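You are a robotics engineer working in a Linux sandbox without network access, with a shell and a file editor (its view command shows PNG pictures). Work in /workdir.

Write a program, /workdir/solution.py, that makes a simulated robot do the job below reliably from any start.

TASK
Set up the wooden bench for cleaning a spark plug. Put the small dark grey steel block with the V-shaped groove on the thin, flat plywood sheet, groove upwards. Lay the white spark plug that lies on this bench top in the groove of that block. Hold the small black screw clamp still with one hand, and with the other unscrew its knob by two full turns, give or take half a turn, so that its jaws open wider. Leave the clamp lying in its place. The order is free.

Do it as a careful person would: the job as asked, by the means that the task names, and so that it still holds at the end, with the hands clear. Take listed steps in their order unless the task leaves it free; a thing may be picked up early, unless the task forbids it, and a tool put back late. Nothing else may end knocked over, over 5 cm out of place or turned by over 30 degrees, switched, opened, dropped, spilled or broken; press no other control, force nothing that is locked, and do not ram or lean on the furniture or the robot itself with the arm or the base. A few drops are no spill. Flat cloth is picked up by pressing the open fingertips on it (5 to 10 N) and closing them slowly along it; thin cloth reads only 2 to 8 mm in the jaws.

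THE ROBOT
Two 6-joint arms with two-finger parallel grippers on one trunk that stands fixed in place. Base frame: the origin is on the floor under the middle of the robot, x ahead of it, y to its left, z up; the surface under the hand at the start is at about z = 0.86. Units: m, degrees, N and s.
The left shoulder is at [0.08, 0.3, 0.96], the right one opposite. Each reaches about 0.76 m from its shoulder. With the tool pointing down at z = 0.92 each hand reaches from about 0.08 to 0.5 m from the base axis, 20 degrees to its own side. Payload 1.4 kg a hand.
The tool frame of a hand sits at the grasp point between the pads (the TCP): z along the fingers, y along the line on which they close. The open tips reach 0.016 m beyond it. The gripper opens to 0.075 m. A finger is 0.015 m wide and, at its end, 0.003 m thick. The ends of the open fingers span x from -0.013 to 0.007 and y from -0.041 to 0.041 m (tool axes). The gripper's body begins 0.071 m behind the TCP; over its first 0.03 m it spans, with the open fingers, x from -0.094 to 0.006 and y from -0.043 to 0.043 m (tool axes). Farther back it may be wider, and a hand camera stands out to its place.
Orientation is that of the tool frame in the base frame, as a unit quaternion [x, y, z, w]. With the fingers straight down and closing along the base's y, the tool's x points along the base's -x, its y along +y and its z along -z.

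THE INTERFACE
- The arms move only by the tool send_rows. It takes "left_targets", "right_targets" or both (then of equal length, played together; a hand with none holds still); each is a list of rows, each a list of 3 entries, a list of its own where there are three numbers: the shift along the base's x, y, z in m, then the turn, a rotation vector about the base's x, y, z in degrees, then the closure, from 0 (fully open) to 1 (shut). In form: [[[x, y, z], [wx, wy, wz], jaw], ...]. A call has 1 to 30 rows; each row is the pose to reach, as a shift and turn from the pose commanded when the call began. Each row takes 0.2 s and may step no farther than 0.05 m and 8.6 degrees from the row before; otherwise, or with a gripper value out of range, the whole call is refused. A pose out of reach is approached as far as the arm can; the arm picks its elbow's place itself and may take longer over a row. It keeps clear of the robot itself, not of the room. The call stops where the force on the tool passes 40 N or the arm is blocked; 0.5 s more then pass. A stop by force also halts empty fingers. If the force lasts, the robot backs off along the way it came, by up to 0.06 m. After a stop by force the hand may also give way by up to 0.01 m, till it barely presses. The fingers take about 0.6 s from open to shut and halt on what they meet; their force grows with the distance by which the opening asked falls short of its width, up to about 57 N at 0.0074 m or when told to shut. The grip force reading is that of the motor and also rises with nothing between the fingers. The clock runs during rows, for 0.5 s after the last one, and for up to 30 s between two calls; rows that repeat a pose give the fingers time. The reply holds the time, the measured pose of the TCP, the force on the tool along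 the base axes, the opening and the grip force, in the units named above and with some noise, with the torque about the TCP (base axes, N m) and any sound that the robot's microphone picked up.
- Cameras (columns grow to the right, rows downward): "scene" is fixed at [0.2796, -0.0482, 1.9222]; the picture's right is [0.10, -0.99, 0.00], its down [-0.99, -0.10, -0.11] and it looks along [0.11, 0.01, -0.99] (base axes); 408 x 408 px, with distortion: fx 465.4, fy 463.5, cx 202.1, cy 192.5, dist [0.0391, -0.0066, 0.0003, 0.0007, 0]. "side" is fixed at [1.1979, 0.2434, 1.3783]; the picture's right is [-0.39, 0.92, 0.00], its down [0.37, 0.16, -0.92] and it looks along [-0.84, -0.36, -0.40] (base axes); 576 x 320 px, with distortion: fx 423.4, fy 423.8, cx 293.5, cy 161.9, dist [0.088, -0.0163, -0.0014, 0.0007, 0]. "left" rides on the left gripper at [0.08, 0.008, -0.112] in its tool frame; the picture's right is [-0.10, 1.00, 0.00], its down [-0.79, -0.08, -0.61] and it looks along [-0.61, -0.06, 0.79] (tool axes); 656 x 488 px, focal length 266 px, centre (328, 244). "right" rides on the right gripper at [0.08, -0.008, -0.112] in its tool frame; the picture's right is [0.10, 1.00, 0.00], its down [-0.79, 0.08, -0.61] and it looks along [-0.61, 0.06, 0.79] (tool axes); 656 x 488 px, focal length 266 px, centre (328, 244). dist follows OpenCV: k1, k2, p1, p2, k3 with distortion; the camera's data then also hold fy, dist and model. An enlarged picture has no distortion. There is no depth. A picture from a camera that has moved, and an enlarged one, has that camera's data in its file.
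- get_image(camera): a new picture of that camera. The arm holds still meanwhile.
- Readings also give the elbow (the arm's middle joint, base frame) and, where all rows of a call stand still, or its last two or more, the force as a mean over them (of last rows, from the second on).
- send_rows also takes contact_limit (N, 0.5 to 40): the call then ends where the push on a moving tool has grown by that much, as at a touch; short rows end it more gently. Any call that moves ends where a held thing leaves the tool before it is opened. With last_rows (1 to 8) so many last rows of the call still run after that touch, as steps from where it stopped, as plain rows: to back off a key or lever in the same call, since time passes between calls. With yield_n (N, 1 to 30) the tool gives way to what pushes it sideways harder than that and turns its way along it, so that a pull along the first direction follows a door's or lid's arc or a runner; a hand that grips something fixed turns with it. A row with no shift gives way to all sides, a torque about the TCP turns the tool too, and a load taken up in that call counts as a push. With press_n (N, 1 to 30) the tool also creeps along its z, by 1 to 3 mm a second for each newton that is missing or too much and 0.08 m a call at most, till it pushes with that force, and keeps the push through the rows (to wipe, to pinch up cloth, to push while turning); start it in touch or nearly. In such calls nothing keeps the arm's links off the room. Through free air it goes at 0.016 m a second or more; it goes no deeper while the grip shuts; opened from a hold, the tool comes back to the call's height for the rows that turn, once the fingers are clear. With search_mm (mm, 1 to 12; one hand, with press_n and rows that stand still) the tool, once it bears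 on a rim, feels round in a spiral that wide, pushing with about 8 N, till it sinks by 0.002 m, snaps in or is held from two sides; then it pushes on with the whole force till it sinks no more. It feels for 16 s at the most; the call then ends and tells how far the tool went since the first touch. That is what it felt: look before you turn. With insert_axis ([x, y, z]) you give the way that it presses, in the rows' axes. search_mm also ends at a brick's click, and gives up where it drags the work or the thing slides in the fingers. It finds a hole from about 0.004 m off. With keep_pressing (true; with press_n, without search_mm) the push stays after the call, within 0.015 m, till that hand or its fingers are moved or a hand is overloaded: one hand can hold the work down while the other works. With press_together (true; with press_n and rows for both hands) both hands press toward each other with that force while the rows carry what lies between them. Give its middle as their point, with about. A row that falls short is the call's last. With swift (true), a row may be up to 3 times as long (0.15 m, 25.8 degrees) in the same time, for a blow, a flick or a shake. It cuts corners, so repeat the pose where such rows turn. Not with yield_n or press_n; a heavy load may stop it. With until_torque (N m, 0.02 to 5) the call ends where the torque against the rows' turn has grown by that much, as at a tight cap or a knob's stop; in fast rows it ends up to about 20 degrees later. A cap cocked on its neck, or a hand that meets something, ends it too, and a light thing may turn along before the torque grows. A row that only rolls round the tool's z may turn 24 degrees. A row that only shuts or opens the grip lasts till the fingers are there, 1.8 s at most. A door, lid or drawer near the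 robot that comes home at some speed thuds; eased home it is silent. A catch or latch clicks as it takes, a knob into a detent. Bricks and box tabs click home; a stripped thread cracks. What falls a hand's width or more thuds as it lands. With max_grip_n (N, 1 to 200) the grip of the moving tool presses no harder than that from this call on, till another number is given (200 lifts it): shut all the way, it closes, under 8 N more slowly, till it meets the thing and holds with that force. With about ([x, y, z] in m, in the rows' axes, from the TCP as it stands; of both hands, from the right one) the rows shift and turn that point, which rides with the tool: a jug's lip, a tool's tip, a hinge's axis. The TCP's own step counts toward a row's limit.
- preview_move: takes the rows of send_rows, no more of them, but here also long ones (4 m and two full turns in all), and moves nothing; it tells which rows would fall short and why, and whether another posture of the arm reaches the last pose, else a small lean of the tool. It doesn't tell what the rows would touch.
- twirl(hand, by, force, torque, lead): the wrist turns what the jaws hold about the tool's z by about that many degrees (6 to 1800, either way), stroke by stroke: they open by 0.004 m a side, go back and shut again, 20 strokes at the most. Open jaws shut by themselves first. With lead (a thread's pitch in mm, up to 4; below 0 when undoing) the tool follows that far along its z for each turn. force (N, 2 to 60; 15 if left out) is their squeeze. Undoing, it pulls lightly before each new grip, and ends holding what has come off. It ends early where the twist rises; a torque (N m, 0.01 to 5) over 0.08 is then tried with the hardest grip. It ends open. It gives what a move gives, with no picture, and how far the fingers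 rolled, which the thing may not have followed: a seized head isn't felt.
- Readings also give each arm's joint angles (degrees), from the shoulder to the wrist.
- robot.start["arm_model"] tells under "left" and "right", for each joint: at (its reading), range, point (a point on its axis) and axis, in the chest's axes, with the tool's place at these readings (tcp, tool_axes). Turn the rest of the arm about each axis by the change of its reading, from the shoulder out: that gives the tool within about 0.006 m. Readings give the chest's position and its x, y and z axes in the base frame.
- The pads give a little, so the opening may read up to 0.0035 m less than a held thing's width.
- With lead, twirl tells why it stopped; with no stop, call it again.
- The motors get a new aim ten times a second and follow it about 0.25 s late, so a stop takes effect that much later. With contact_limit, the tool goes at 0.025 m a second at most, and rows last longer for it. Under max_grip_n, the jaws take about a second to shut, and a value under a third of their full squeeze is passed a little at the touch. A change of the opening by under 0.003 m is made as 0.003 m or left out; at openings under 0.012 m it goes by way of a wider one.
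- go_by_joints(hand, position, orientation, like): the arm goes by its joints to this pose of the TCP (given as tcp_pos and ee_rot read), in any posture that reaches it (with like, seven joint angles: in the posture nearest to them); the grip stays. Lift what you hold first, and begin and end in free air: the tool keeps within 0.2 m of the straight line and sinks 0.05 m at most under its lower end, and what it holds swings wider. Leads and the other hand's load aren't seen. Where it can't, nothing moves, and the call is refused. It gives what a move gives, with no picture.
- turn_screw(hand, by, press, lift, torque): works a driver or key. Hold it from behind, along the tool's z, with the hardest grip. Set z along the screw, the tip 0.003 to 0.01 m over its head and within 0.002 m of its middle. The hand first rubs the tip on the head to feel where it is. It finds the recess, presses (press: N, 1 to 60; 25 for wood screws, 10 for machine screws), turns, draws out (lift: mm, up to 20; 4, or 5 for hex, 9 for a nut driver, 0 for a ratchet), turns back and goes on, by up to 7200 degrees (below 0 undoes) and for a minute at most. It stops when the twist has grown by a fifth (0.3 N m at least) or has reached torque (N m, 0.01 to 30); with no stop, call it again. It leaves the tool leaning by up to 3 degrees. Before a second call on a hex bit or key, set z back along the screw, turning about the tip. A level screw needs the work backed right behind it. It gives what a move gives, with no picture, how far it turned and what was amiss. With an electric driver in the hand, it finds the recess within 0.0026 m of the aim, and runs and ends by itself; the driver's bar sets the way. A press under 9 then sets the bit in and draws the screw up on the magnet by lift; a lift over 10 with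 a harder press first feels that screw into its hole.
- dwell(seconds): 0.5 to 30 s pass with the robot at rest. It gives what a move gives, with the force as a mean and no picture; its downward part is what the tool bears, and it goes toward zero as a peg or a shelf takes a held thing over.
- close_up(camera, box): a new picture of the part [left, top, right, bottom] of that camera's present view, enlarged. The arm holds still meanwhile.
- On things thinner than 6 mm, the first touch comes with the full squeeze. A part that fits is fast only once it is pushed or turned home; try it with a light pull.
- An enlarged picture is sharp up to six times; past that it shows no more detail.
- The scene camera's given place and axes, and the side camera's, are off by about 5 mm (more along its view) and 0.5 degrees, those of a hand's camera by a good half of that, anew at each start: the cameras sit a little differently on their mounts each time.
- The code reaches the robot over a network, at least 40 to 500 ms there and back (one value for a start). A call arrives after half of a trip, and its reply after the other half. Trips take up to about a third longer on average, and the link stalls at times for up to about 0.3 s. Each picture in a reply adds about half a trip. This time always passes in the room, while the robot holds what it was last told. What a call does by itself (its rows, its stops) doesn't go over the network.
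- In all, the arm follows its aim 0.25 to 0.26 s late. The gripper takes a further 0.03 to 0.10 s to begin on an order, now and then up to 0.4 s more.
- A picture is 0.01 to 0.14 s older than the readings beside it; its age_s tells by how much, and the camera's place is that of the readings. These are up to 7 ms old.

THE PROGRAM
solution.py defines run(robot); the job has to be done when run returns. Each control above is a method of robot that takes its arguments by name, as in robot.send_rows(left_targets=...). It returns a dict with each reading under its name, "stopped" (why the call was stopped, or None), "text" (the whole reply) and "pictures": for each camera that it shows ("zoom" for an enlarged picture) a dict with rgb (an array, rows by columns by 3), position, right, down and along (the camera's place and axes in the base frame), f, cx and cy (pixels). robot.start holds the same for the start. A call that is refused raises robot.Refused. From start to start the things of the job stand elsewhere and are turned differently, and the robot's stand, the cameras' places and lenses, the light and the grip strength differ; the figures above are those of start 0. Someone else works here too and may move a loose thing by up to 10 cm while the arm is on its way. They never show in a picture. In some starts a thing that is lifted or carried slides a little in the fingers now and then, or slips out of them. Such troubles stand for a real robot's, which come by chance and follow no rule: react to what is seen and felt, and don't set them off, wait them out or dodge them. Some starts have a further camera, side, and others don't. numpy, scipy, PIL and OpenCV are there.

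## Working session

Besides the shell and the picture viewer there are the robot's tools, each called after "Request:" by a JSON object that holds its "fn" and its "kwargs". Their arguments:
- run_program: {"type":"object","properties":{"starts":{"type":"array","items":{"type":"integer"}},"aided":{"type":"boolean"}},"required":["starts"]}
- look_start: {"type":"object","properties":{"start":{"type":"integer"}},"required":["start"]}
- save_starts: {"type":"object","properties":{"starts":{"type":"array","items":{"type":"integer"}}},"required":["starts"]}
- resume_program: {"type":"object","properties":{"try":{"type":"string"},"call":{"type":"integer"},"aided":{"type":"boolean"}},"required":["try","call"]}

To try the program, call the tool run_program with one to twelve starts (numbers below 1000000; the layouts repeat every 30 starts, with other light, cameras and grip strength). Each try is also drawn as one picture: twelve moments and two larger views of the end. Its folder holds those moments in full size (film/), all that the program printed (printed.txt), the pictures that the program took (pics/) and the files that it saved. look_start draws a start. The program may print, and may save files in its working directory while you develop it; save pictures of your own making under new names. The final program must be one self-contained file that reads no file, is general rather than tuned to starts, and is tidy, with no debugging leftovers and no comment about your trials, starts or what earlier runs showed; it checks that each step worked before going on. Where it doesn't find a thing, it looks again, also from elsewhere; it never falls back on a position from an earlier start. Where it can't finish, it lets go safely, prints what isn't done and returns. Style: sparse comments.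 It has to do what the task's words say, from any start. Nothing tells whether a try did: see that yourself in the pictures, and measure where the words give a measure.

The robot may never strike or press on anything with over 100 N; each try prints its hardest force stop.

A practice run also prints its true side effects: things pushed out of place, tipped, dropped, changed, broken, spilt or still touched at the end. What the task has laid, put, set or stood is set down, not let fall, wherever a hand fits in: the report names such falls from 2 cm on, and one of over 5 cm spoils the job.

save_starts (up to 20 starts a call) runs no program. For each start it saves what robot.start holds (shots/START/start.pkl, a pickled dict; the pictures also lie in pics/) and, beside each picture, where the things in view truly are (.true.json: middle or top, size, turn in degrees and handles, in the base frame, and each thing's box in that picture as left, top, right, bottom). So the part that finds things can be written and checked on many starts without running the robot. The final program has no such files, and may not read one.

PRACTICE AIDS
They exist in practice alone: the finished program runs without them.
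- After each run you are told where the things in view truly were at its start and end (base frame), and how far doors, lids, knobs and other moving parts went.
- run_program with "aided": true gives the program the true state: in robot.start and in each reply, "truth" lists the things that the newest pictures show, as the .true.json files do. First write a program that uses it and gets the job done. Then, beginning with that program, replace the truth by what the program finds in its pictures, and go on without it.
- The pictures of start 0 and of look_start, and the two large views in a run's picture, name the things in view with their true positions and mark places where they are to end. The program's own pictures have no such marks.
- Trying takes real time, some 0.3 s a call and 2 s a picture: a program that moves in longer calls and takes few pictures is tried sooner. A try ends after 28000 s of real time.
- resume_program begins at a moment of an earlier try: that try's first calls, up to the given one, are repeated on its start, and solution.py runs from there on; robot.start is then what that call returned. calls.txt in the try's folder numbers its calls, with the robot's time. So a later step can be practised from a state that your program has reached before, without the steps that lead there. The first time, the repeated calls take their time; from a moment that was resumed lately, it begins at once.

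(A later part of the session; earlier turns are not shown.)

```bash
cd /workdir; cat src/d_chain.py src/e_belief.py src/f_room.py src/g_arm.py
```

```text
# ---------------------------------------------------------------- kinematics

class Chain:
    """An arm's six joints; the methods take and give batches."""

    def __init__(self, start, hand):
        model, chest = start['arm_model'][hand], np.array(start['chest position'])
        self.real = [k for k, axis in enumerate(model['axis']) if np.linalg.norm(axis) > 0.5]
        self.zero = np.radians(model['at'])[self.real]
        self.axes = unit(np.array(model['axis'])[self.real])
        self.points = np.array(model['point'])[self.real] + chest
        self.low, self.high = np.radians(model['range'])[self.real].T
        # With a nearly straight elbow the joints' friction reads as a large force on the tool.
        self.low[2] = np.radians(27)
        self.tool = pose(model['tcp'] + chest, Rotation.from_matrix(np.transpose(model['tool_axes'])).as_matrix())
        self.skews = [skew(axis) for axis in self.axes]
        fifth, sixth = apply(inverse(self.tool), self.points[4:])
        self.wrist = np.r_[sixth[:2], fifth[2], 1]
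        joints = np.vstack([self.points[1:4], (self.tool @ self.wrist)[:3]])
        self.length = np.linalg.norm(np.diff(joints, axis=0), axis=1).sum()

    def forward(self, q):
        """Tool poses, joint places and joint axes."""
        q = np.atleast_2d(q) - self.zero
        R, t = np.tile(np.eye(3), (len(q), 1, 1)), np.zeros((len(q), 3))
        points, axes = [], []
        for angle, point, axis, K in zip(q.T, self.points, self.axes, self.skews):
            points.append(R @ point + t)
            axes.append(R @ axis)
            R = R @ (np.eye(3) + np.sin(angle)[:, None, None] * K + (1 - np.cos(angle))[:, None, None] * (K @ K))
            t = points[-1] - R @ point
        T = np.tile(np.eye(4), (len(q), 1, 1))
        T[:, :3, :3], T[:, :3, 3] = R, t
        return T @ self.tool, np.stack(points, 1), np.stack(axes, 1)

    def pose(self, q):
        return self.forward(q)[0][0]

    def solve(self, targets, seed=None, margin=0.0, offset=0.0):
        """Joint angles for the tool poses, and which of them are reached with the margin to every limit."""
        targets = np.reshape(targets, (-1, 4, 4))
        if seed is None:
            seed = self.guess(targets)
        q = np.broadcast_to(seed, (len(targets), 6)).copy()
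        todo = np.arange(len(q))
        for _ in range(30):
            T, points, axes = self.forward(q[todo])
            twist = Rotation.from_matrix(targets[todo, :3, :3] @ T[:, :3, :3].transpose(0, 2, 1)).as_rotvec()
            miss = np.c_[targets[todo, :3, 3] - T[:, :3, 3], 0.2 * twist]
            far = np.linalg.norm(miss, axis=1) > 2e-5
            J = np.concatenate([np.cross(axes, T[:, None, :3, 3] - points), 0.2 * axes], 2)[far]
            todo = todo[far]
            if not len(todo):
                break
            step = np.linalg.solve(J @ J.transpose(0, 2, 1) + 2e-5 * np.eye(6), J @ miss[far, :, None])[..., 0]
            step *= np.minimum(1, 0.5 / np.abs(step).max(1, keepdims=True))
            q[todo] = np.clip(q[todo] + step, self.low + offset + margin, self.high + offset - margin)
        reached = np.ones(len(q), bool)
        reached[todo] = False
        return q, reached

    def near(self, targets):
        """A quick test that rules out poses which are far out of reach."""
        away = (targets @ self.wrist)[..., :3] - self.points[1]
        return (np.linalg.norm(away, axis=-1) < self.length) & ((unit(away) * targets[..., :3, 0]).sum(-1) < 0.7)

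    def guess(self, targets):
        """Seeds with the elbow up and the shoulder turned towards the wrist."""
        away = (targets @ self.wrist)[:, :3] - self.points[0]
        q = np.tile(np.radians([0, 30, 80, 40, 90, 0]), (len(targets), 1))
        q[:, 0] = np.arctan2(away[:, 1], away[:, 0]) * self.axes[0, 2]
        T = self.forward(q)[0]
        local = T[:, :3, :3].transpose(0, 2, 1) @ targets[:, :3, :3]
        roll = np.arctan2(local[:, 1, 0] - local[:, 0, 1], local[:, 0, 0] + local[:, 1, 1])
        q[:, 5] = np.clip(roll * np.sign(self.axes[5] @ self.tool[:3, 2]), -1.9, 1.9)
        return q


# ---------------------------------------------------------------- what is believed

HANDS = ('left', 'right')
MOUNTS = {hand: pose((0.08, 0.008 * side, -0.112),
                     Rotation.from_euler('ZX', [90 + 5.6 * side, -37.75], degrees=True).as_matrix())
          for hand, side in zip(HANDS, (1, -1))}
SHAPES = dict(block=BLOCK, sheet=SHEET, plug=PLUG, clamp=FRAME, screw=SCREW, stand=STAND)
SMALL = ('block', 'plug')


def spread(mm, degrees):
    return np.r_[np.broadcast_to(mm, 3) * MM, np.radians(np.broadcast_to(degrees, 3))]


PLAY = spread(1.1, 0.3)
LYING = spread((6, 6, 0.4), (0.3, 0.3, 6))
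FOUND = spread((20, 20, 0.4), (0.3, 0.3, 4))
ASTRIDE = spread((0, 0, 3), (6, 6, 0))
TIPPING = np.radians(12)


class Belief:
    """A Kalman filter over the errors of the cameras and arms and the poses of the things.

    A thing's pose is kept in the axes of its parent: the room (None), a hand or another thing."""

    def __init__(self, chains):
        self.chains, self.anchors, self.parents = chains, {}, {}
        spreads = {camera: spread(7, 0.6) for camera in ('scene', 'side')}
        for hand in HANDS:
            spreads[hand, 'joints'] = np.radians([0.8, 0.8, 0.8, 3, 2.5, 2.5])
            spreads[hand, 'base'] = spread(12, 0.5)
            spreads[hand, 'mount'] = spread(3.5, 0.3)
            spreads[hand, 'play'] = PLAY
        spreads.update({name: np.zeros(6) for name in SHAPES})
        self.slots = {key: slice(6 * k, 6 * k + 6) for k, key in enumerate(spreads)}
        self.x = np.zeros(6 * len(spreads))
        self.P = np.diag(np.concatenate(list(spreads.values())) ** 2)
        self.at_first = self.P.copy()
        self.q = {hand: chains[hand].zero for hand in HANDS}
        self.last_look = dict(self.q)

    def __getitem__(self, key):
        return self.x[self.slots[key]]

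    def __contains__(self, name):
        return name in self.anchors

    def base(self, hand):
        pivot = shift(0.45, 0, 0.9)
        return nudged(pivot, self[hand, 'base']) @ inverse(pivot)

    def tool(self, hand):
        """Where the hand truly is."""
        return nudged(self.base(hand) @ self.chains[hand].pose(self.q[hand] + self[hand, 'joints']), self[hand, 'play'])

    def bodies(self, hand, q):
        """True tool poses and joint places for a batch of joint readings."""
        T, points, _ = self.chains[hand].forward(q + self[hand, 'joints'])
        T = self.base(hand) @ T
        T[:, :3, 3] += self[hand, 'play'][:3]
        T[:, :3, :3] = turn(self[hand, 'play'][3:]) @ T[:, :3, :3]
        return T, apply(self.base(hand), points)

    def solve(self, hand, targets, seed=None, margin=np.radians(6)):
        """The joint readings at which the hand truly is at the targets, and which are reached."""
        T, errors = np.array(targets).reshape(-1, 4, 4), self[hand, 'joints']
        T[:, :3, 3] -= self[hand, 'play'][:3]
        T[:, :3, :3] = turn(-self[hand, 'play'][3:]) @ T[:, :3, :3]
        q, reached = self.chains[hand].solve(inverse(self.base(hand)) @ T, None if seed is None else seed + errors,
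                                             margin, errors)
        return q - errors, reached

    def place(self, name):
        """The pose of a thing or a hand in the room."""
        if name is None:
            return np.eye(4)
        if name in HANDS:
            return self.tool(name)
        return self.place(self.parents[name]) @ self.local(name)

    def local(self, name):
        return nudged(self.anchors[name], self[name])

    def camera(self, view):
        if view.camera in HANDS:
            return self.tool(view.camera) @ nudged(MOUNTS[view.camera], self[view.camera, 'mount'])
        return nudged(view.pose, self[view.camera])

    def put(self, name, T, sigma, parent=None):
        """Start anew with a thing, at a pose in its parent's axes."""
        slot = self.slots[name]
        self.anchors[name], self.parents[name] = T, parent
        self.x[slot] = self.P[slot] = self.P[:, slot] = 0
        self.P[slot, slot] = np.diag(sigma ** 2)

    def forget(self, name):
        self.anchors.pop(name, None)

    def loosen(self, name, sigma):
        slot = self.slots[name]
        self.P[slot, slot] += np.diag(sigma ** 2)

    def loosen_along(self, name, step):
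        slot = self.slots[name]
        self.P[slot, slot] += np.outer(step, step)

    def reseat(self, name, sigma):
        """A thing may have shifted and turned, but only in the groove or on the sheet's edge can it tip."""
        upright = self.slots[name].start + np.arange(2, 5)
        self.x[upright] = self.P[upright] = self.P[:, upright] = 0
        self.loosen(name, sigma)
        if self.on_block(name):
            self.loosen_along(name, np.r_[0, 0, 0, TIPPING * self.place(name)[:3, 1]])
        elif name in SMALL and abs(self.inside_sheet(self.place(name))) < 0.025:
            self.loosen(name, ASTRIDE)

    def lay(self, name, T):
        self.put(name, T, np.zeros(6))
        self.reseat(name, FOUND)

    def on_block(self, name):
        return name == 'plug' and self.place(name)[2, 3] > BENCH_Z + 0.022

    def distrust(self):
        """After a mishap, be open to correcting the arms and cameras again."""
        self.P += 0.05 * self.at_first

    def note_look(self, hand):
        """The play in the joints changes as the arm moves."""
        moved = np.degrees(np.abs(self.q[hand] - self.last_look[hand]).max())
        keep = 0.5 * (np.exp(-moved / 25) + np.exp(-moved))
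        slot = self.slots[hand, 'play']
        self.x[slot] *= keep
        self.P[slot] *= keep
        self.P[:, slot] *= keep
        self.loosen((hand, 'play'), PLAY * np.sqrt(1 - keep ** 2))
        self.last_look[hand] = self.q[hand]

    def expect(self, view, names):
        """The poses of things or hands in the view's axes, their slopes over the state, and their covariance."""
        def seen():
            back = inverse(self.camera(view))
            return [back @ self.place(name) for name in names]

        poses, slopes, links = seen(), np.zeros((6 * len(names), len(self.x))), {view.camera, *names}
        for _ in range(2):
            links |= {self.parents.get(link) for link in links}
        for key, slot in self.slots.items():
            for k in range(slot.start, slot.stop) if (key if isinstance(key, str) else key[0]) in links else ():
                self.x[k] += 1e-5
                slopes[:, k] = differences(seen(), poses) / 1e-5
                self.x[k] -= 1e-5
        return poses, slopes, slopes @ self.P @ slopes.T + np.diag(np.tile(spread(0.12, 0.08), len(names)) ** 2)

    def doubt(self, view, name):
        """How far across a view a thing may be from where it is expected (one sigma, m)."""
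        return np.sqrt(np.linalg.eigvalsh(self.expect(view, [name])[2][:2, :2])[-1])

    def inside_sheet(self, T):
        """How far a pose lies within the sheet's outline."""
        if 'sheet' not in self:
            return -np.inf
        return (SHEET_SIZE / 2 - np.abs(apply(inverse(self.place('sheet')), T[:3, 3])))[:2].min()

    def supported(self, name, T):
        """A pose on the bench, raised where the block or the sheet lies under it."""
        if name == 'plug' and 'block' in self:
            block = self.place('block')
            if (np.abs(apply(inverse(block), T[:3, 3])) < BLOCK_SIZE / 2 + 5 * MM)[:2].all():
                return shift(z=block[2, 3] + BED_HEIGHT - T[2, 3]) @ T
        return shift(z=SHEET_SIZE[2] * (name in SMALL and self.inside_sheet(T) > 0)) @ T

    def learn(self, expected, poses, covariance):
        """Take in a fit that began from what expect gave."""
        priors, slopes, before = expected
        gain = self.P @ slopes.T @ np.linalg.inv(before)
        self.x += gain @ differences(poses, priors)
        self.P -= gain @ (before - covariance) @ gain.T
        self.P = (self.P + self.P.T) / 2


# ---------------------------------------------------------------- keeping clear

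# Balls that fill a finger (z, the x of each, offset from the pad, radius) and the rest of a hand, in mm.
FINGER_BALLS = np.array([(x, y, z, r) for z, xs, y, r in (
    (14, (-4, 4), 1.5, 2), (5, (-9, 3), 2, 3), (-7, (-17, 2), 3, 4), (-20, (-25, -12, 1), 4, 5),
    (-34, (-34, -17, -1), 6, 7), (-48, (-48, -25, -3), 9, 10), (-63, (-80, -55, -30, -5), 11, 12)) for x in xs])
HAND_BALLS = np.array([(x, y, -85, 18) for x in (-78, -44, -10) for y in (-30, 0, 30)] +
                      [(-44, 0, -118, 32), (-44, 0, -150, 32), (-44, 0, -185, 36), (-80, 0, -108, 20),
                       (15, 0, -122, 12), (48, 0, -122, 12), (84, 0, -119, 21)])
TIPS = 9


def hand_balls(width):
    """Centres and radii in the tool's axes; the fingertips' come first."""
    fingers = [(x, side * (width / MM / 2 + y), z, r) for x, y, z, r in FINGER_BALLS for side in (-1, 1)]
    balls = np.vstack([fingers, HAND_BALLS]) * MM
    return balls[:, :3], balls[:, 3]


def arm_balls(belief, hand, q, width):
    """Centres (a batch) and radii of the balls that fill a hand and its arm."""
    T, joints = belief.bodies(hand, np.atleast_2d(q))
    centres, radii = hand_balls(width)
    centres = centres @ T[:, :3, :3].transpose(0, 2, 1) + T[:, None, :3, 3]
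    links = [joints[:, a] + (joints[:, a + 1] - joints[:, a]) * s
             for a, steps in ((1, (0.3, 0.65)), (2, (0, 0.2, 0.4, 0.6, 0.8)), (3, (0, 1))) for s in steps]
    return np.concatenate([centres, np.stack(links, 1)], 1), np.r_[radii, [0.045] * len(links)]


def box_round(T, corners):
    low, high = corners.min(0), corners.max(0)
    return T @ pose((low + high) / 2), (high - low) / 2


def box_distance(box, points):
    T, half = box
    out = np.abs(apply(inverse(T), points)) - half
    return np.linalg.norm(np.maximum(out, 0), axis=-1) + np.minimum(out.max(-1), 0)


class Room:
    """The obstacles for one hand, as they are believed to stand now."""

    def __init__(self, belief, hand, without=(), other=None):
        """other: joint readings and opening of the other arm, if it is to be minded."""
        self.belief, self.hand = belief, hand
        boxes = {name: box_round(belief.place(name), shape.corners) for name, shape in SHAPES.items()
                 if name in belief and name not in without and belief.parents[name] not in HANDS}
        self.sheet, self.boxes = boxes.pop('sheet', None), list(boxes.values())
        # Tall tools stand along the back of the bench and lean over it; the robot's own shelf is behind.
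        back = belief.place('stand')[0, 3] if 'stand' in belief else 0.5
        for low, high in (((back + 0.08, -1, 0.8), (2, 1, 1.1)), ((back + 0.05, -1, 0.99), (2, 0.2, 1.1)),
                          ((-0.2, -0.45, 0.7), (0.19, 0.45, 0.9))):
            self.boxes.append(box_round(np.eye(4), np.array([low, high])))
        self.floor = BENCH_Z + (0 if 'block' in belief else BLOCK_SIZE[2])
        self.other = None
        if other is not None:
            centres, radii = arm_balls(belief, HANDS[hand == 'left'], *other)
            self.other = centres[0], radii

    def heights(self, points):
        """How far the points are above the bench and the sheet, or above a block that may stand anywhere."""
        gaps = points[..., 2] - self.floor
        return gaps if self.sheet is None else np.minimum(gaps, box_distance(self.sheet, points))

    def distances(self, points):
        """How far the points are from all that stands on the bench, and from the other arm."""
        gaps = np.min([box_distance(box, points) for box in self.boxes], 0)
        if self.other is not None:
            others, sizes = self.other
            squares = (points ** 2).sum(-1)[..., None] - 2 * points @ others.T + (others ** 2).sum(-1)
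            gaps = np.minimum(gaps, (np.sqrt(np.maximum(squares, 0)) - sizes).min(-1))
        return gaps

    def clearance(self, q, width, grazing=False, touching=False):
        """The least gap round the arm. grazing: its fingertips may meet the bench; touching: anything."""
        centres, radii = arm_balls(self.belief, self.hand, q, width)
        tips = np.arange(len(radii)) < 2 * TIPS
        return (np.minimum(self.heights(centres) + tips * (grazing or touching), self.distances(centres) + tips * touching)
                - radii).min(1)

    def route(self, start, goal, width):
        """Joint waypoints from start to goal through free air (two random trees that meet)."""
        ends = np.array([start, goal])
        tight = np.minimum(self.clearance(ends, width) - 3 * MM, 25 * MM)

        def free(a, b):
            q = np.linspace(a, b, 2 + int(np.abs(b - a).max() / 0.03))
            need = np.minimum((tight + 0.08 * np.abs(q[:, None] - ends).max(2)).min(1), 25 * MM)
            return (self.clearance(q, width) > need).all()

        random, chain = np.random.default_rng(0), self.belief.chains[self.hand]
        low = np.maximum(ends.min(0) - 0.6, chain.low + 0.1)
        high = np.minimum(ends.max(0) + 0.6, chain.high - 0.1)
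        trees = [[[start]], [[goal]]]
        for count in range(800):
            grown, facing = trees[count % 2], trees[1 - count % 2]
            aim = random.uniform(low, high)
            branch = min(grown, key=lambda path: np.linalg.norm(path[-1] - aim))
            if count:
                node = branch[-1] + unit(aim - branch[-1]) * random.uniform(0.1, 0.7)
                node = np.clip(node, np.minimum(low, branch[-1]), np.maximum(high, branch[-1]))
                if not free(branch[-1], node):
                    continue
                branch = branch + [node]
                grown.append(branch)
            meeting = min(facing, key=lambda path: np.linalg.norm(path[-1] - branch[-1]))
            if free(branch[-1], meeting[-1]):
                path = (branch + meeting[::-1])[::1 - 2 * (count % 2)]
                break
        else:
            raise Failed(f'the {self.hand} arm finds no free way')
        for _ in range(60 if len(path) > 2 else 0):
            i, j = np.sort(random.choice(len(path) - 1, 2, replace=False))
            a, b = (path[k] + (path[k + 1] - path[k]) * random.uniform() for k in (i, j))
            if free(a, b):
                path = path[:i + 1] + [a, b] + path[j + 1:]


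# ---------------------------------------------------------------- moving an arm

OPEN = 0.075
STICTION = np.radians([0.15, 0.6, 0.3, 0.28, 0.22, 0.18])
MOST_LEAD = STICTION + np.radians(0.7)


class Arm:
    """Moves a soft arm along joint paths, leading each joint by its sag and its friction."""

    def __init__(self, robot, belief, hand):
        self.robot, self.belief, self.hand, self.chain = robot, belief, hand, belief.chains[hand]
        self.aim, self.sag, self.lead = self.chain.zero, np.zeros(6), np.zeros(6)
        self.asked = self.width = self.ajar = OPEN
        self.other = None

    @property
    def q(self):
        return self.belief.q[self.hand]

    @property
    def tool(self):
        return self.belief.tool(self.hand)

    @property
    def slack(self):
        """How far each joint's aim is ahead of it, beyond the sag."""
        return self.aim - self.q - self.sag

    def locate(self, T, seed):
        self.belief.q[self.hand] = self.chain.solve(T, seed, -0.1)[0][0]

    def read(self, reply):
        self.width = reply[f'{self.hand}_width']
        self.reading = pose(reply[f'{self.hand}_tcp_pos'], Rotation.from_quat(reply[f'{self.hand}_ee_rot']).as_matrix())
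        self.locate(self.reading, np.radians(reply[f'{self.hand}_joint angles'])[self.chain.real])

    def paced(self, path, pace):
        """Joint angles for the rows along a path, eased in and out."""
        fine = np.vstack([np.linspace(a, b, 1 + int(np.abs(b - a).max() / 0.03), endpoint=False)
                          for a, b in zip(path, path[1:])] + [path[-1]])
        T = self.chain.forward(fine)[0]
        turns = Rotation.from_matrix(T[1:, :3, :3] @ T[:-1, :3, :3].transpose(0, 2, 1)).magnitude()
        steps = np.max([np.linalg.norm(np.diff(T[:, :3, 3], axis=0), axis=1) / 0.03, turns / np.radians(6),
                        np.abs(np.diff(fine, axis=0)).max(1) / np.radians(7)], 0)
        length = np.r_[0, np.cumsum(steps + 1e-9)] / pace
        ramp = min(2.0, length[-1] / 2)
        count = int(length[-1] + ramp) + 2
        speed = np.minimum(np.minimum(np.arange(count) + 1, count - 0.5 - np.arange(count)), 3)
        return np.array([np.interp(np.cumsum(speed) / speed.sum() * length[-1], length, joint) for joint in fine.T]).T

    def send(self, aims, **options):
        """Play commanded joint angles as rows. Raises Failed where the robot stops them."""
        while len(aims):
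            begin = self.chain.pose(self.aim)
            steps = np.array([difference(T, begin) for T in self.chain.forward(aims[:30])[0]])
            count = np.argmax(np.r_[np.linalg.norm(steps[:, 3:], axis=1), np.pi] > 2.5)
            rows = [[step[:3].tolist(), np.degrees(step[3:]).tolist(), 1 - self.asked / OPEN] for step in steps[:count]]
            try:
                reply = self.robot.send_rows(**{f'{self.hand}_targets': rows}, **options)
            except self.robot.Refused as refusal:
                raise Failed(f'a move of the {self.hand} arm was refused: {refusal}')
            self.aim, aims = aims[count - 1], aims[count:]
            self.read(reply)
            self.other.read(reply)
            if reply['stopped']:
                for arm in (self, self.other):
                    arm.aim, arm.lead = arm.q, np.zeros(6)
                raise Failed(f"the {self.hand} arm was stopped: {reply['stopped']}")

    def follow(self, path, pace=1.0, free=True, **options):
        """Go along joint waypoints. free: nothing is touched, so what the arm lags by is its sag."""
        points = self.paced(np.vstack([self.q, path]), pace)
        slack = self.slack - self.lead
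        aims, last = [], self.q
        for point, rest in zip(points, np.linspace(1, 0, len(points) + 1)[1:]):
            self.lead = np.clip(self.lead + 4 * (point - last), -STICTION, STICTION)
            aims.append(point + self.sag + self.lead + rest * slack)
            last = point
        self.send(np.array(aims + aims[-1:] * 3), **options)
        if free:
            self.sag = np.clip(0.3 * self.sag + 0.7 * (self.aim - self.q - self.lead), -0.02, 0.02)

    def solve(self, target):
        q, reached = self.belief.solve(self.hand, target, self.q, np.radians(2))
        if not reached.all():
            raise Failed(f'the {self.hand} arm cannot reach its pose')
        return q

    def slide(self, target, pace=0.4, free=True, **options):
        """Go straight to a pose."""
        step = difference(target, self.tool)
        self.follow(self.solve([nudged(self.tool, s * step) for s in np.linspace(0, 1, 7)[1:]]), pace, free, **options)

    def settle(self, target, within=1.2 * MM, tries=3):
        """Creep on until the hand is at the pose, without leaning hard on what may be in the way."""
        for _ in range(tries):
            miss, angle = distance(target, self.tool)
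            if miss < within and angle < 1.5:
                break
            step = self.solve(target)[0] - self.q
            way = np.clip(step / np.radians(0.15), -1, 1)
            lead = self.slack + way * np.maximum(0.7 * STICTION - np.sign(step) * self.slack, 0)
            self.creep(self.q + step, np.clip(lead, -MOST_LEAD, MOST_LEAD))

    def creep(self, q, lead):
        self.send(np.linspace(self.aim, q + self.sag + lead, 3)[[1, 2, 2, 2, 2]])
        self.lead = np.clip(self.slack, -STICTION, STICTION)

    def jaws(self, width, force=200):
        self.asked = width
        self.send(np.array([self.aim] * 2), max_grip_n=force)

    def grip(self, force):
        self.ajar = self.asked
        self.jaws(0, force)

    def release(self):
        if not self.asked:
            if (np.abs(self.slack) > MOST_LEAD).any():
                self.creep(self.q, np.clip(self.slack, -STICTION, STICTION))
            self.jaws(self.ajar)
```

```bash
cd /workdir; cat src/h_eyes.py src/i_bench.py src/j_clamp.py
```

```text
# ---------------------------------------------------------------- looking

# For each thing: its origin's height over the bench, the search's grain (mm), its step of yaw, the yaw
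# after which the thing looks the same, and how far (m) one perspective of it serves.
SEARCH = dict(stand=(0, 3, 4, 180, 0.05), sheet=(0, 3.5, 1.5, 180, 0.2), block=(0, 1.5, 7.5, 180, 0.05),
              plug=(9 * MM, 1.5, 7.5, 360, 0.1), clamp=(STAND_SIZE[2] + 9 * MM, 2, 4, 360, 0.13))
LEAST = dict(stand=0.35, sheet=0.35, block=0.33, plug=0.33, clamp=0.4, screw=0.3, left=0.25, right=0.25)
SURE = dict(stand=0.55, sheet=0.55, block=0.4, plug=0.42, clamp=0.52)


class Eyes:
    """Takes pictures, finds the things in them and tells the belief."""

    def __init__(self, robot, belief, arms):
        self.robot, self.belief, self.arms = robot, belief, arms
        self.whole = {camera: View(picture, camera) for camera, picture in robot.start['pictures'].items()}
        self.fixed = [camera for camera in ('scene', 'side') if camera in self.whole]
        self.offsets = {hand: (self.whole[hand].pose @ inverse(MOUNTS[hand]))[:3, 3] - arms[hand].reading[:3, 3]
                        for hand in HANDS}

    def snap(self, camera, points=None):
        """A picture of a camera, enlarged round the given points of the room."""
        whole, box = self.whole[camera], None
        if points is not None:
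            at = np.clip(whole.pixels(apply(inverse(self.belief.camera(whole)), points)), 0, whole.size)
            share = np.clip((np.ptp(at, axis=0) / whole.size).max(), 0.3 if camera in HANDS else 1 / 6, 1)
            size = share * whole.size
            corner = np.clip((at.min(0) + at.max(0) - size) / 2, 0, whole.size - size)
            box = np.r_[corner, corner + size].round().astype(int).tolist() if share < 0.9 else None
        if box is None:
            view = View(self.robot.get_image(camera=camera)['pictures'][camera], camera)
        else:
            view = View(self.robot.close_up(camera=camera, box=box)['pictures']['zoom'], camera)
        if camera in HANDS:
            arm = self.arms[camera]
            arm.locate(shift(*-self.offsets[camera]) @ view.pose @ inverse(MOUNTS[camera]), arm.q)
            self.belief.note_look(camera)
        self.mask(view)
        return view

    def mask(self, view):
        """Cover what the arms hide."""
        back = inverse(self.belief.camera(view))
        for hand, arm in self.arms.items():
            for part in finger_parts(arm.width, grown=0.7 if hand == view.camera else 3) + HAND_BODY:
                view.cover(apply(back @ arm.tool, part * MM))
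            if hand != view.camera:
                centres, radii = arm_balls(self.belief, hand, arm.q, arm.width)
                for centre, radius in zip(apply(back, centres[0]), radii):
                    if radius > 0.011 and centre[2] > 2 * radius:
                        view.cover(centre + radius * bevelled_box((-1, -1, -1), (1, 1, 1), 1, 2))

    def group(self, view, names):
        back = inverse(self.belief.camera(view))
        return Group(view, [SHAPES.get(name, FINGER_TIPS) for name in names],
                     [(shape, back @ self.belief.place(other)) for other, shape in SHAPES.items()
                      if other not in names and other in self.belief and other != 'sheet' and names[0] in SHAPES])

    def best_fit(self, view, names):
        """Seek things (or a hand's tips) that keep together. Returns the score and what belief.learn takes."""
        group = self.group(view, names)
        expected = priors, _, covariance = self.belief.expect(view, names)
        middle = apply(priors[0], group.shapes[0].corners.mean(0))
        if middle[2] < 0.04:
            return 0.0, None
        pixel = view.f * MM / middle[2]
        lever = np.zeros((2, len(covariance)))
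        lever[:, :6] = np.c_[np.eye(2), -middle[:2] / middle[2]] @ np.c_[np.eye(3), -skew(middle - priors[0][:3, 3])]
        sideways = lever @ covariance @ lever.T
        gain = covariance @ lever.T @ np.linalg.inv(sideways)
        radius, starts = 3.5 * np.sqrt(np.linalg.eigvalsh(sideways)[-1]) / MM, [priors]
        draws = np.random.default_rng(0).multivariate_normal(np.zeros(len(covariance)), covariance, 150) * 1.3
        guesses = [priors] + [all_nudged(priors, draw) for draw in draws - draws @ (gain @ lever).T]
        corners = np.array([view.pixels(apply(guess[0], group.shapes[0].corners)) for guess in guesses])
        blur = np.linalg.norm(corners[1:] - corners[0], axis=2).mean() / pixel
        if radius > 3 or blur > 1:
            hits = search(view, map(group.outline, guesses[:1 + int(20 * blur)]), radius * pixel, 5,
                          max(1, np.clip(blur / 2, 0.7, 2) * pixel))
            starts += [all_nudged(guesses[number], gain @ pixels * MM / pixel) for _, number, pixels in hits]
        best = 0.0, None
        for poses in starts:
            poses, known = group.fit(poses, priors, covariance, (5, 3) * int(blur > 2.5) + (2, 1.3, 0.9, 0.6, 0.6))
            scores, shares = group.agreement(poses)
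            step = differences(poses, priors)
            score = (scores @ shares / (shares.sum() + 1e-9) * min(1, shares.mean() / 0.5) ** 0.5
                     - 0.004 * max(0, step @ np.linalg.solve(covariance, step) - 3 * len(names)))
            if score > best[0]:
                best = score, (expected, poses, known)
        return best

    def match(self, view, *names, least=LEAST):
        """Take in where the view shows the things, if it does."""
        score, found = self.best_fit(view, names)
        if score > least[names[0]]:
            self.belief.learn(*found)
        return score > least[names[0]]

    def calibrate(self, hand):
        """Find from the open fingertips how the camera sits on the hand."""
        tips = apply(self.arms[hand].tool, FINGER_TIPS.corners)
        view = self.snap(hand, np.vstack([tips + 0.01, tips - 0.01]))
        view.covered[:] = 0
        self.match(view, hand)

    def round_things(self, names, margin=0.015):
        boxes = [box_round(self.belief.place(name), SHAPES[name].corners) for name in names]
        return np.vstack([apply(T, (half + margin) * list(itertools.product((-1, 1), repeat=3))) for T, half in boxes])

    def look(self, camera, *names, least=LEAST):
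        """A close look at things that keep together; tells whether they were seen."""
        margin = 0.008 + 3 * self.belief.doubt(self.whole[camera], names[0])
        return self.match(self.snap(camera, self.round_things(names, margin)), *names, least=least)

    def candidates(self, view, name, middle, radius):
        """Likely poses, with scores, of a thing that lies within a square of the bench."""
        height, grain, step, period, serves = SEARCH[name]
        shape, middle, tiles = SHAPES[name], np.r_[middle[:2], BENCH_Z + height], int(np.ceil(radius / serves))
        flat = view.levelled(self.belief.camera(view), middle, radius + np.abs(shape.corners).max(), grain * MM)
        back = inverse(flat.pose)
        for other in ('stand', 'clamp') if name != 'stand' else ():
            if other in self.belief:
                flat.cover(apply(back @ self.belief.place(other), SHAPES[other].corners * 1.03))
        spots = ((np.arange(tiles) + 0.5) * 2 / tiles - 1) * radius
        guesses = [back @ shift(*middle + (x, y, 0)) @ spin('z', yaw)
                   for x in spots for y in spots for yaw in np.arange(0, period, step)]
        found, group = [], Group(flat, [shape])
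        for score, number, pixels in search(flat, (group.outline([T]) for T in guesses), radius / tiles / grain / MM, 100):
            T = shift(*pixels * grain * MM) @ guesses[number]
            found.append((score * (0.2 + on_wood(flat, group.outline([T])) if name in SMALL else 1), flat.pose @ T))
        return found

    def find(self, name, camera, squares):
        """Search squares (middle, radius) of the bench for a thing and look closely at the likeliest places."""
        self.belief.forget(name)
        found, tried, best = [], [], (LEAST[name], None, None)
        for middle, radius in squares:
            corners = np.r_[middle[:2], BENCH_Z + SEARCH[name][0]] + (radius + 0.03) * np.array(
                [(x, y, 0) for x in (-1, 1) for y in (-1, 1)])
            found += self.candidates(self.snap(camera, corners), name, middle, radius)
        found.sort(key=lambda f: -f[0])
        for score, T in found:
            if len(tried) == 4 or score < (0.5 if best[1] is None else 0.8) * found[0][0]:
                break
            if any(distance(T, other)[0] < 0.015 and abs(T[:3, 0] @ other[:3, 0]) > 0.9 for other in tried):
                continue
            tried.append(T)
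            self.belief.lay(name, self.belief.supported(name, T))
            view = self.snap(camera, self.round_things([name]))
            score, fitted = self.best_fit(view, [name])
            if score > best[0] and name in SMALL:
                score *= 0.2 + on_wood(view, self.group(view, [name]).outline(fitted[1]))
            if score > best[0]:
                best = score, self.belief.place(name), fitted
        self.belief.forget(name)
        if best[1] is not None:
            self.belief.lay(name, best[1])
            self.belief.learn(*best[2])
        return name in self.belief


# ---------------------------------------------------------------- getting about the bench

PARK = np.radians([-55, 10, 75, 80, 90, 0])
# The squares of the bench (middle, radius) that are searched for each thing.
SQUARES = {**dict.fromkeys(('clamp', 'stand'), [((0.58, 0.05), 0.22)]),
           'sheet': [((0.5, y), 0.2) for y in (-0.25, 0.15)],
           **dict.fromkeys(SMALL, [((0.5, y), 0.16) for y in (0.05, 0.35, -0.25)])}


class Bench:
    """The robot at the bench: what it believes, and the moves and looks that all steps share."""

    def __init__(self, robot):
        self.belief = Belief({hand: Chain(robot.start, hand) for hand in HANDS})
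        self.arms = {hand: Arm(robot, self.belief, hand) for hand in HANDS}
        for arm, other in itertools.permutations(self.arms.values()):
            arm.other = other
            arm.read(robot.start)
        self.eyes = Eyes(robot, self.belief, self.arms)
        self.swings = [0, 20, -20]

    def room(self, arm, without=()):
        return Room(self.belief, arm.hand, without, (arm.other.q, arm.other.width))

    def go(self, arm, q):
        arm.follow(self.room(arm).route(arm.q, q, max(arm.width, arm.asked))[1:])

    def park(self, arm):
        if np.abs(arm.q - PARK).max() > 0.1:
            self.go(arm, PARK)

    def begin(self):
        for hand, arm in self.arms.items():
            self.eyes.calibrate(hand)
            arm.follow([arm.solve(shift(z=0.06) @ arm.tool)[0], np.r_[arm.q[0], PARK[1:]], PARK])

    def withdraw(self, arm):
        """Let go, back out along the fingers and park."""
        if np.abs(arm.q - PARK).max() > 0.1:
            arm.release()
            q, reached = self.belief.solve(arm.hand, [arm.tool @ shift(z=-back) for back in np.arange(1, 9) * 5 * MM], arm.q, 0)
            if reached[0]:
                arm.follow(q[reached], 0.4)
            self.park(arm)

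    def recover(self):
        """Get both hands clear after a mishap; a hand that grips goes last. Look from elsewhere next time."""
        self.belief.distrust()
        self.swings.append(self.swings.pop(0))
        for arm in sorted(self.arms.values(), key=lambda arm: not arm.asked):
            for _ in range(3):
                with suppress(Failed):
                    self.withdraw(arm)
                    break

    def survey(self, *names):
        """See whether the things are where they are believed to be, and seek those that are not."""
        for name in names:
            if name in self.belief:
                self.belief.reseat(name, LYING)
                if self.eyes.look('scene', name, least=SURE) or self.inspect(name):
                    continue
            if not any(found and (name not in SMALL or self.inspect(name)) for found in self.searches(name)):
                self.belief.forget(name)
                raise Failed(f'the {name} is not found')

    def searches(self, name):
        """Search for a thing with the fixed cameras, then with the hands'; yields whether each search found it."""
        squares = SQUARES[name]
        if name == 'stand' and 'clamp' in self.belief:
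            squares = [(self.belief.place('clamp')[:2, 3], 0.05)]
        for camera in self.eyes.fixed:
            yield self.eyes.find(name, camera, squares)
        for middle, radius in squares:
            yield from self.glances((*middle, BENCH_Z), lambda hand: self.eyes.find(name, hand, [(middle, radius)]), 0.2)

    def inspect(self, name):
        """Whether the nearer hand's camera shows a thing where it is believed to be."""
        return next(self.glances(self.belief.place(name)[:3, 3], lambda hand: self.eyes.look(hand, name)), False)

    def glances(self, point, look, gap=0.12):
        """Yields what look(hand) gives from above the point for each hand that gets there, the nearer first."""
        for arm in sorted(self.arms.values(), key=lambda arm: np.linalg.norm(point - arm.chain.points[0])):
            if self.viewpoint(arm, point, gap):
                seen = look(arm.hand)
                self.park(arm)
                yield seen

    def viewpoint(self, arm, point, gap=0.12):
        """Go where the hand's camera has a point in clear view from above; tells whether there is such a place."""
        away = point - arm.chain.points[0]
        yaw = np.degrees(np.arctan2(away[1], away[0]))
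        poses = [shift(*point) @ spin('z', yaw + swing) @ spin('y', 180 - lean) @ shift(-0.01, 0, -gap)
                 for swing in self.swings for lean in (30, 40, 20, 50, 10, 60, 0)]
        q, reached = self.belief.solve(arm.hand, poses)
        reached &= self.room(arm).clearance(q, max(arm.width, arm.asked)) > 0.035
        if reached.any():
            self.go(arm, q[reached.argmax()])
        return reached.any()

    def approach(self, arm, aim, stops, *names):
        """Bring a hand to the pose that aim() gives, looking at the thing from each stop (back, up) on the way."""
        for count, (back, up) in enumerate(stops):
            stop = shift(z=up) @ aim() @ shift(z=-back)
            if count:
                arm.slide(stop)
            else:
                q, reached = self.belief.solve(arm.hand, stop, margin=np.radians(2))
                if not reached[0]:
                    raise Failed(f'the {names[0]} is out of reach')
                self.go(arm, q[0])
            if not self.eyes.look(arm.hand, *names):
                raise Failed(f'the {names[0]} is not where it was')
        if self.room(arm, names).clearance(arm.solve(aim()), arm.asked, grazing=True) < 0:
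            raise Failed(f'there is no room to grasp the {names[0]}')
        arm.slide(aim())
        arm.settle(aim())


# ---------------------------------------------------------------- the clamp

CLAMP = 'clamp', 'screw', 'stand'
TURNS = 2
STROKE = 45
BAR_JAWS, KNOB_JAWS = 0.038, 0.025
HOLD_STOPS = ((0.06, 0.05), (0.035, 0))
KNOB_STOPS = ((0.04, 0.04), (0.025, 0))


def hold_pose(clamp, along, angle, side):
    """A level hand with a finger above and one below the back bar, where that juts out over the stand."""
    z, y = np.array([np.cos(np.radians(angle)), np.sin(np.radians(angle)), 0]), UP * side
    return clamp @ pose(np.array([along, -0.027, 0]) - 0.016 * z, np.c_[np.cross(y, z), y, z])


def knob_pose(screw, slope, roll=0):
    """A hand that slopes down to the knob and is rolled about the screw; its tips keep just above the stand."""
    return (screw @ shift(KNOB_END + 7 * MM, SCREW_Y) @ spin('x', roll) @ shift(z=-2.5 * MM)
            @ spin('y', 90 + slope) @ shift(-5 * MM, 0, -15 * MM))


class Clamp:
    """Holds the clamp with one hand and strokes its knob round with the other."""
    words = 'the clamp is not unscrewed by two turns'

    def __init__(self, bench):
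        self.bench, self.belief, self.eyes = bench, bench.belief, bench.eyes
        self.begun, self.travel, self.met = None, 0.0, False

    def plan(self):
        belief, clamp, plans = self.belief, self.belief.place('clamp'), []
        for (holder, turner), slope in itertools.product(itertools.permutations(HANDS), (25, 30, 35, 40)):
            poses = [knob_pose(clamp, slope, roll) for roll in (-STROKE / 2, 0, STROKE / 2)]
            poses += [shift(z=up) @ poses[1] @ shift(z=-back) for back, up in KNOB_STOPS]
            turning, reached = belief.solve(turner, poses)
            if not reached.all():
                continue
            gap = Room(belief, turner, CLAMP).clearance(turning, KNOB_JAWS).min()
            for grip in itertools.product((-0.02, 0, 0.02), (50, 60, 70, 80), (1, -1)):
                poses = [shift(z=up) @ hold_pose(clamp, *grip) @ shift(z=-back) for back, up in ((0, 0),) + HOLD_STOPS]
                holding, reached = belief.solve(holder, poses)
                if reached.all():
                    gaps = (gap, Room(belief, holder, ('clamp', 'screw')).clearance(holding, BAR_JAWS, touching=True).min() + 0.01,
                            Room(belief, turner, SHAPES, (holding[0], 0.018)).clearance(turning, KNOB_JAWS, touching=True).min())
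                    merit = min(min(gaps), 0.02) - 1e-4 * (abs(slope - 30) + abs(grip[1] - 70) / 4) - grip[0] / 50
                    plans.append((merit, holder, grip, turner, slope))
        if not plans or max(plans)[0] < 0:
            raise Failed('the clamp cannot be reached with both hands')
        return max(plans)[1:]

    def measure(self, camera):
        """Find from above how far the screw has come out; tells whether it was seen."""
        self.belief.put('screw', shift(-(self.begun or 0) - self.travel), spread((2.5, 0.05, 0.05), 0.02), 'clamp')
        self.belief.reseat('clamp', spread((2, 2, 0.5), (0.4, 0.4, 1.5)))
        if not self.eyes.look(camera, 'clamp', 'screw', least=SURE):
            return False
        out = -self.belief.local('screw')[0, 3]
        self.begun = out if self.begun is None else self.begun
        self.travel = out - self.begun
        return True

    def turns_left(self):
        return TURNS - self.travel / PITCH

    def close_enough(self):
        """Once the aim is met, later measurements may scatter more widely."""
        self.met = abs(self.turns_left()) < (0.35 if self.met else 0.15)
        return self.met

    def done(self):
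        self.bench.survey('clamp', 'stand')
        if not (self.measure('scene') or any(self.bench.glances(
                self.belief.place('clamp')[:3, 3], lambda hand: self.eyes.look(hand, *CLAMP) and self.measure(hand)))):
            raise Failed('the screw of the clamp is not seen')
        return self.close_enough()

    def do(self):
        bench, belief, eyes = self.bench, self.belief, self.eyes
        holder, grip, turner, slope = self.plan()
        holder, turner = bench.arms[holder], bench.arms[turner]
        holder.asked, turner.asked = BAR_JAWS, KNOB_JAWS
        for arm in (turner, holder):
            if bench.viewpoint(arm, belief.place('clamp')[:3, 3]):
                eyes.look(arm.hand, *CLAMP)
            if arm is turner:
                bench.park(arm)
        bench.approach(holder, lambda: hold_pose(belief.place('clamp'), *grip), HOLD_STOPS, *CLAMP)
        holder.grip(25)
        if not 0.013 < holder.width < 0.023:
            raise Failed('the frame of the clamp is not in the jaws')
        belief.loosen('clamp', spread(1, 1))
        eyes.look(holder.hand, *CLAMP)
        for _ in range(5):
            bench.approach(turner, lambda: knob_pose(belief.place('screw'), slope), KNOB_STOPS, *CLAMP)
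            self.stroke(turner, slope, 360 * np.clip(self.turns_left(), -1, 1.1))
            turner.slide(turner.tool @ shift(z=-0.03))
            if not self.measure('scene') or self.close_enough():
                break
        bench.withdraw(turner)
        bench.withdraw(holder)

    def stroke(self, arm, slope, degrees):
        """Turn the knob open by so many degrees (shut, if below 0); ends early where the jaws keep missing it."""
        def arc(begin, end):
            screw = self.belief.place('screw') @ shift(deeper, 0, -deeper / 2)
            return [knob_pose(screw, slope, roll) for roll in np.linspace(begin, end, 6)[1:]]

        count = int(np.ceil(abs(degrees) / STROKE))
        half, roll, deeper = degrees / count / 2, 0, 0
        while count and deeper < 7 * MM:
            arm.follow(arm.solve(arc(roll, half)), 0.7)
            arm.settle(arc(roll, half)[-1], 1.5 * MM, 2)
            arm.grip(12)
            if 0.013 < arm.width < 0.02:
                arm.follow(arm.solve(arc(half, -half)), 0.7, free=False)
                gained = 2 * half / 360 * PITCH
                self.belief.anchors['screw'] = shift(-gained) @ self.belief.anchors['screw']
                self.travel, roll, count = self.travel + gained, -half, count - 1
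            else:
                roll, deeper = half, deeper + 2 * MM
            arm.release()
        arm.follow(arm.solve(arc(roll, 0)), 0.7)
```

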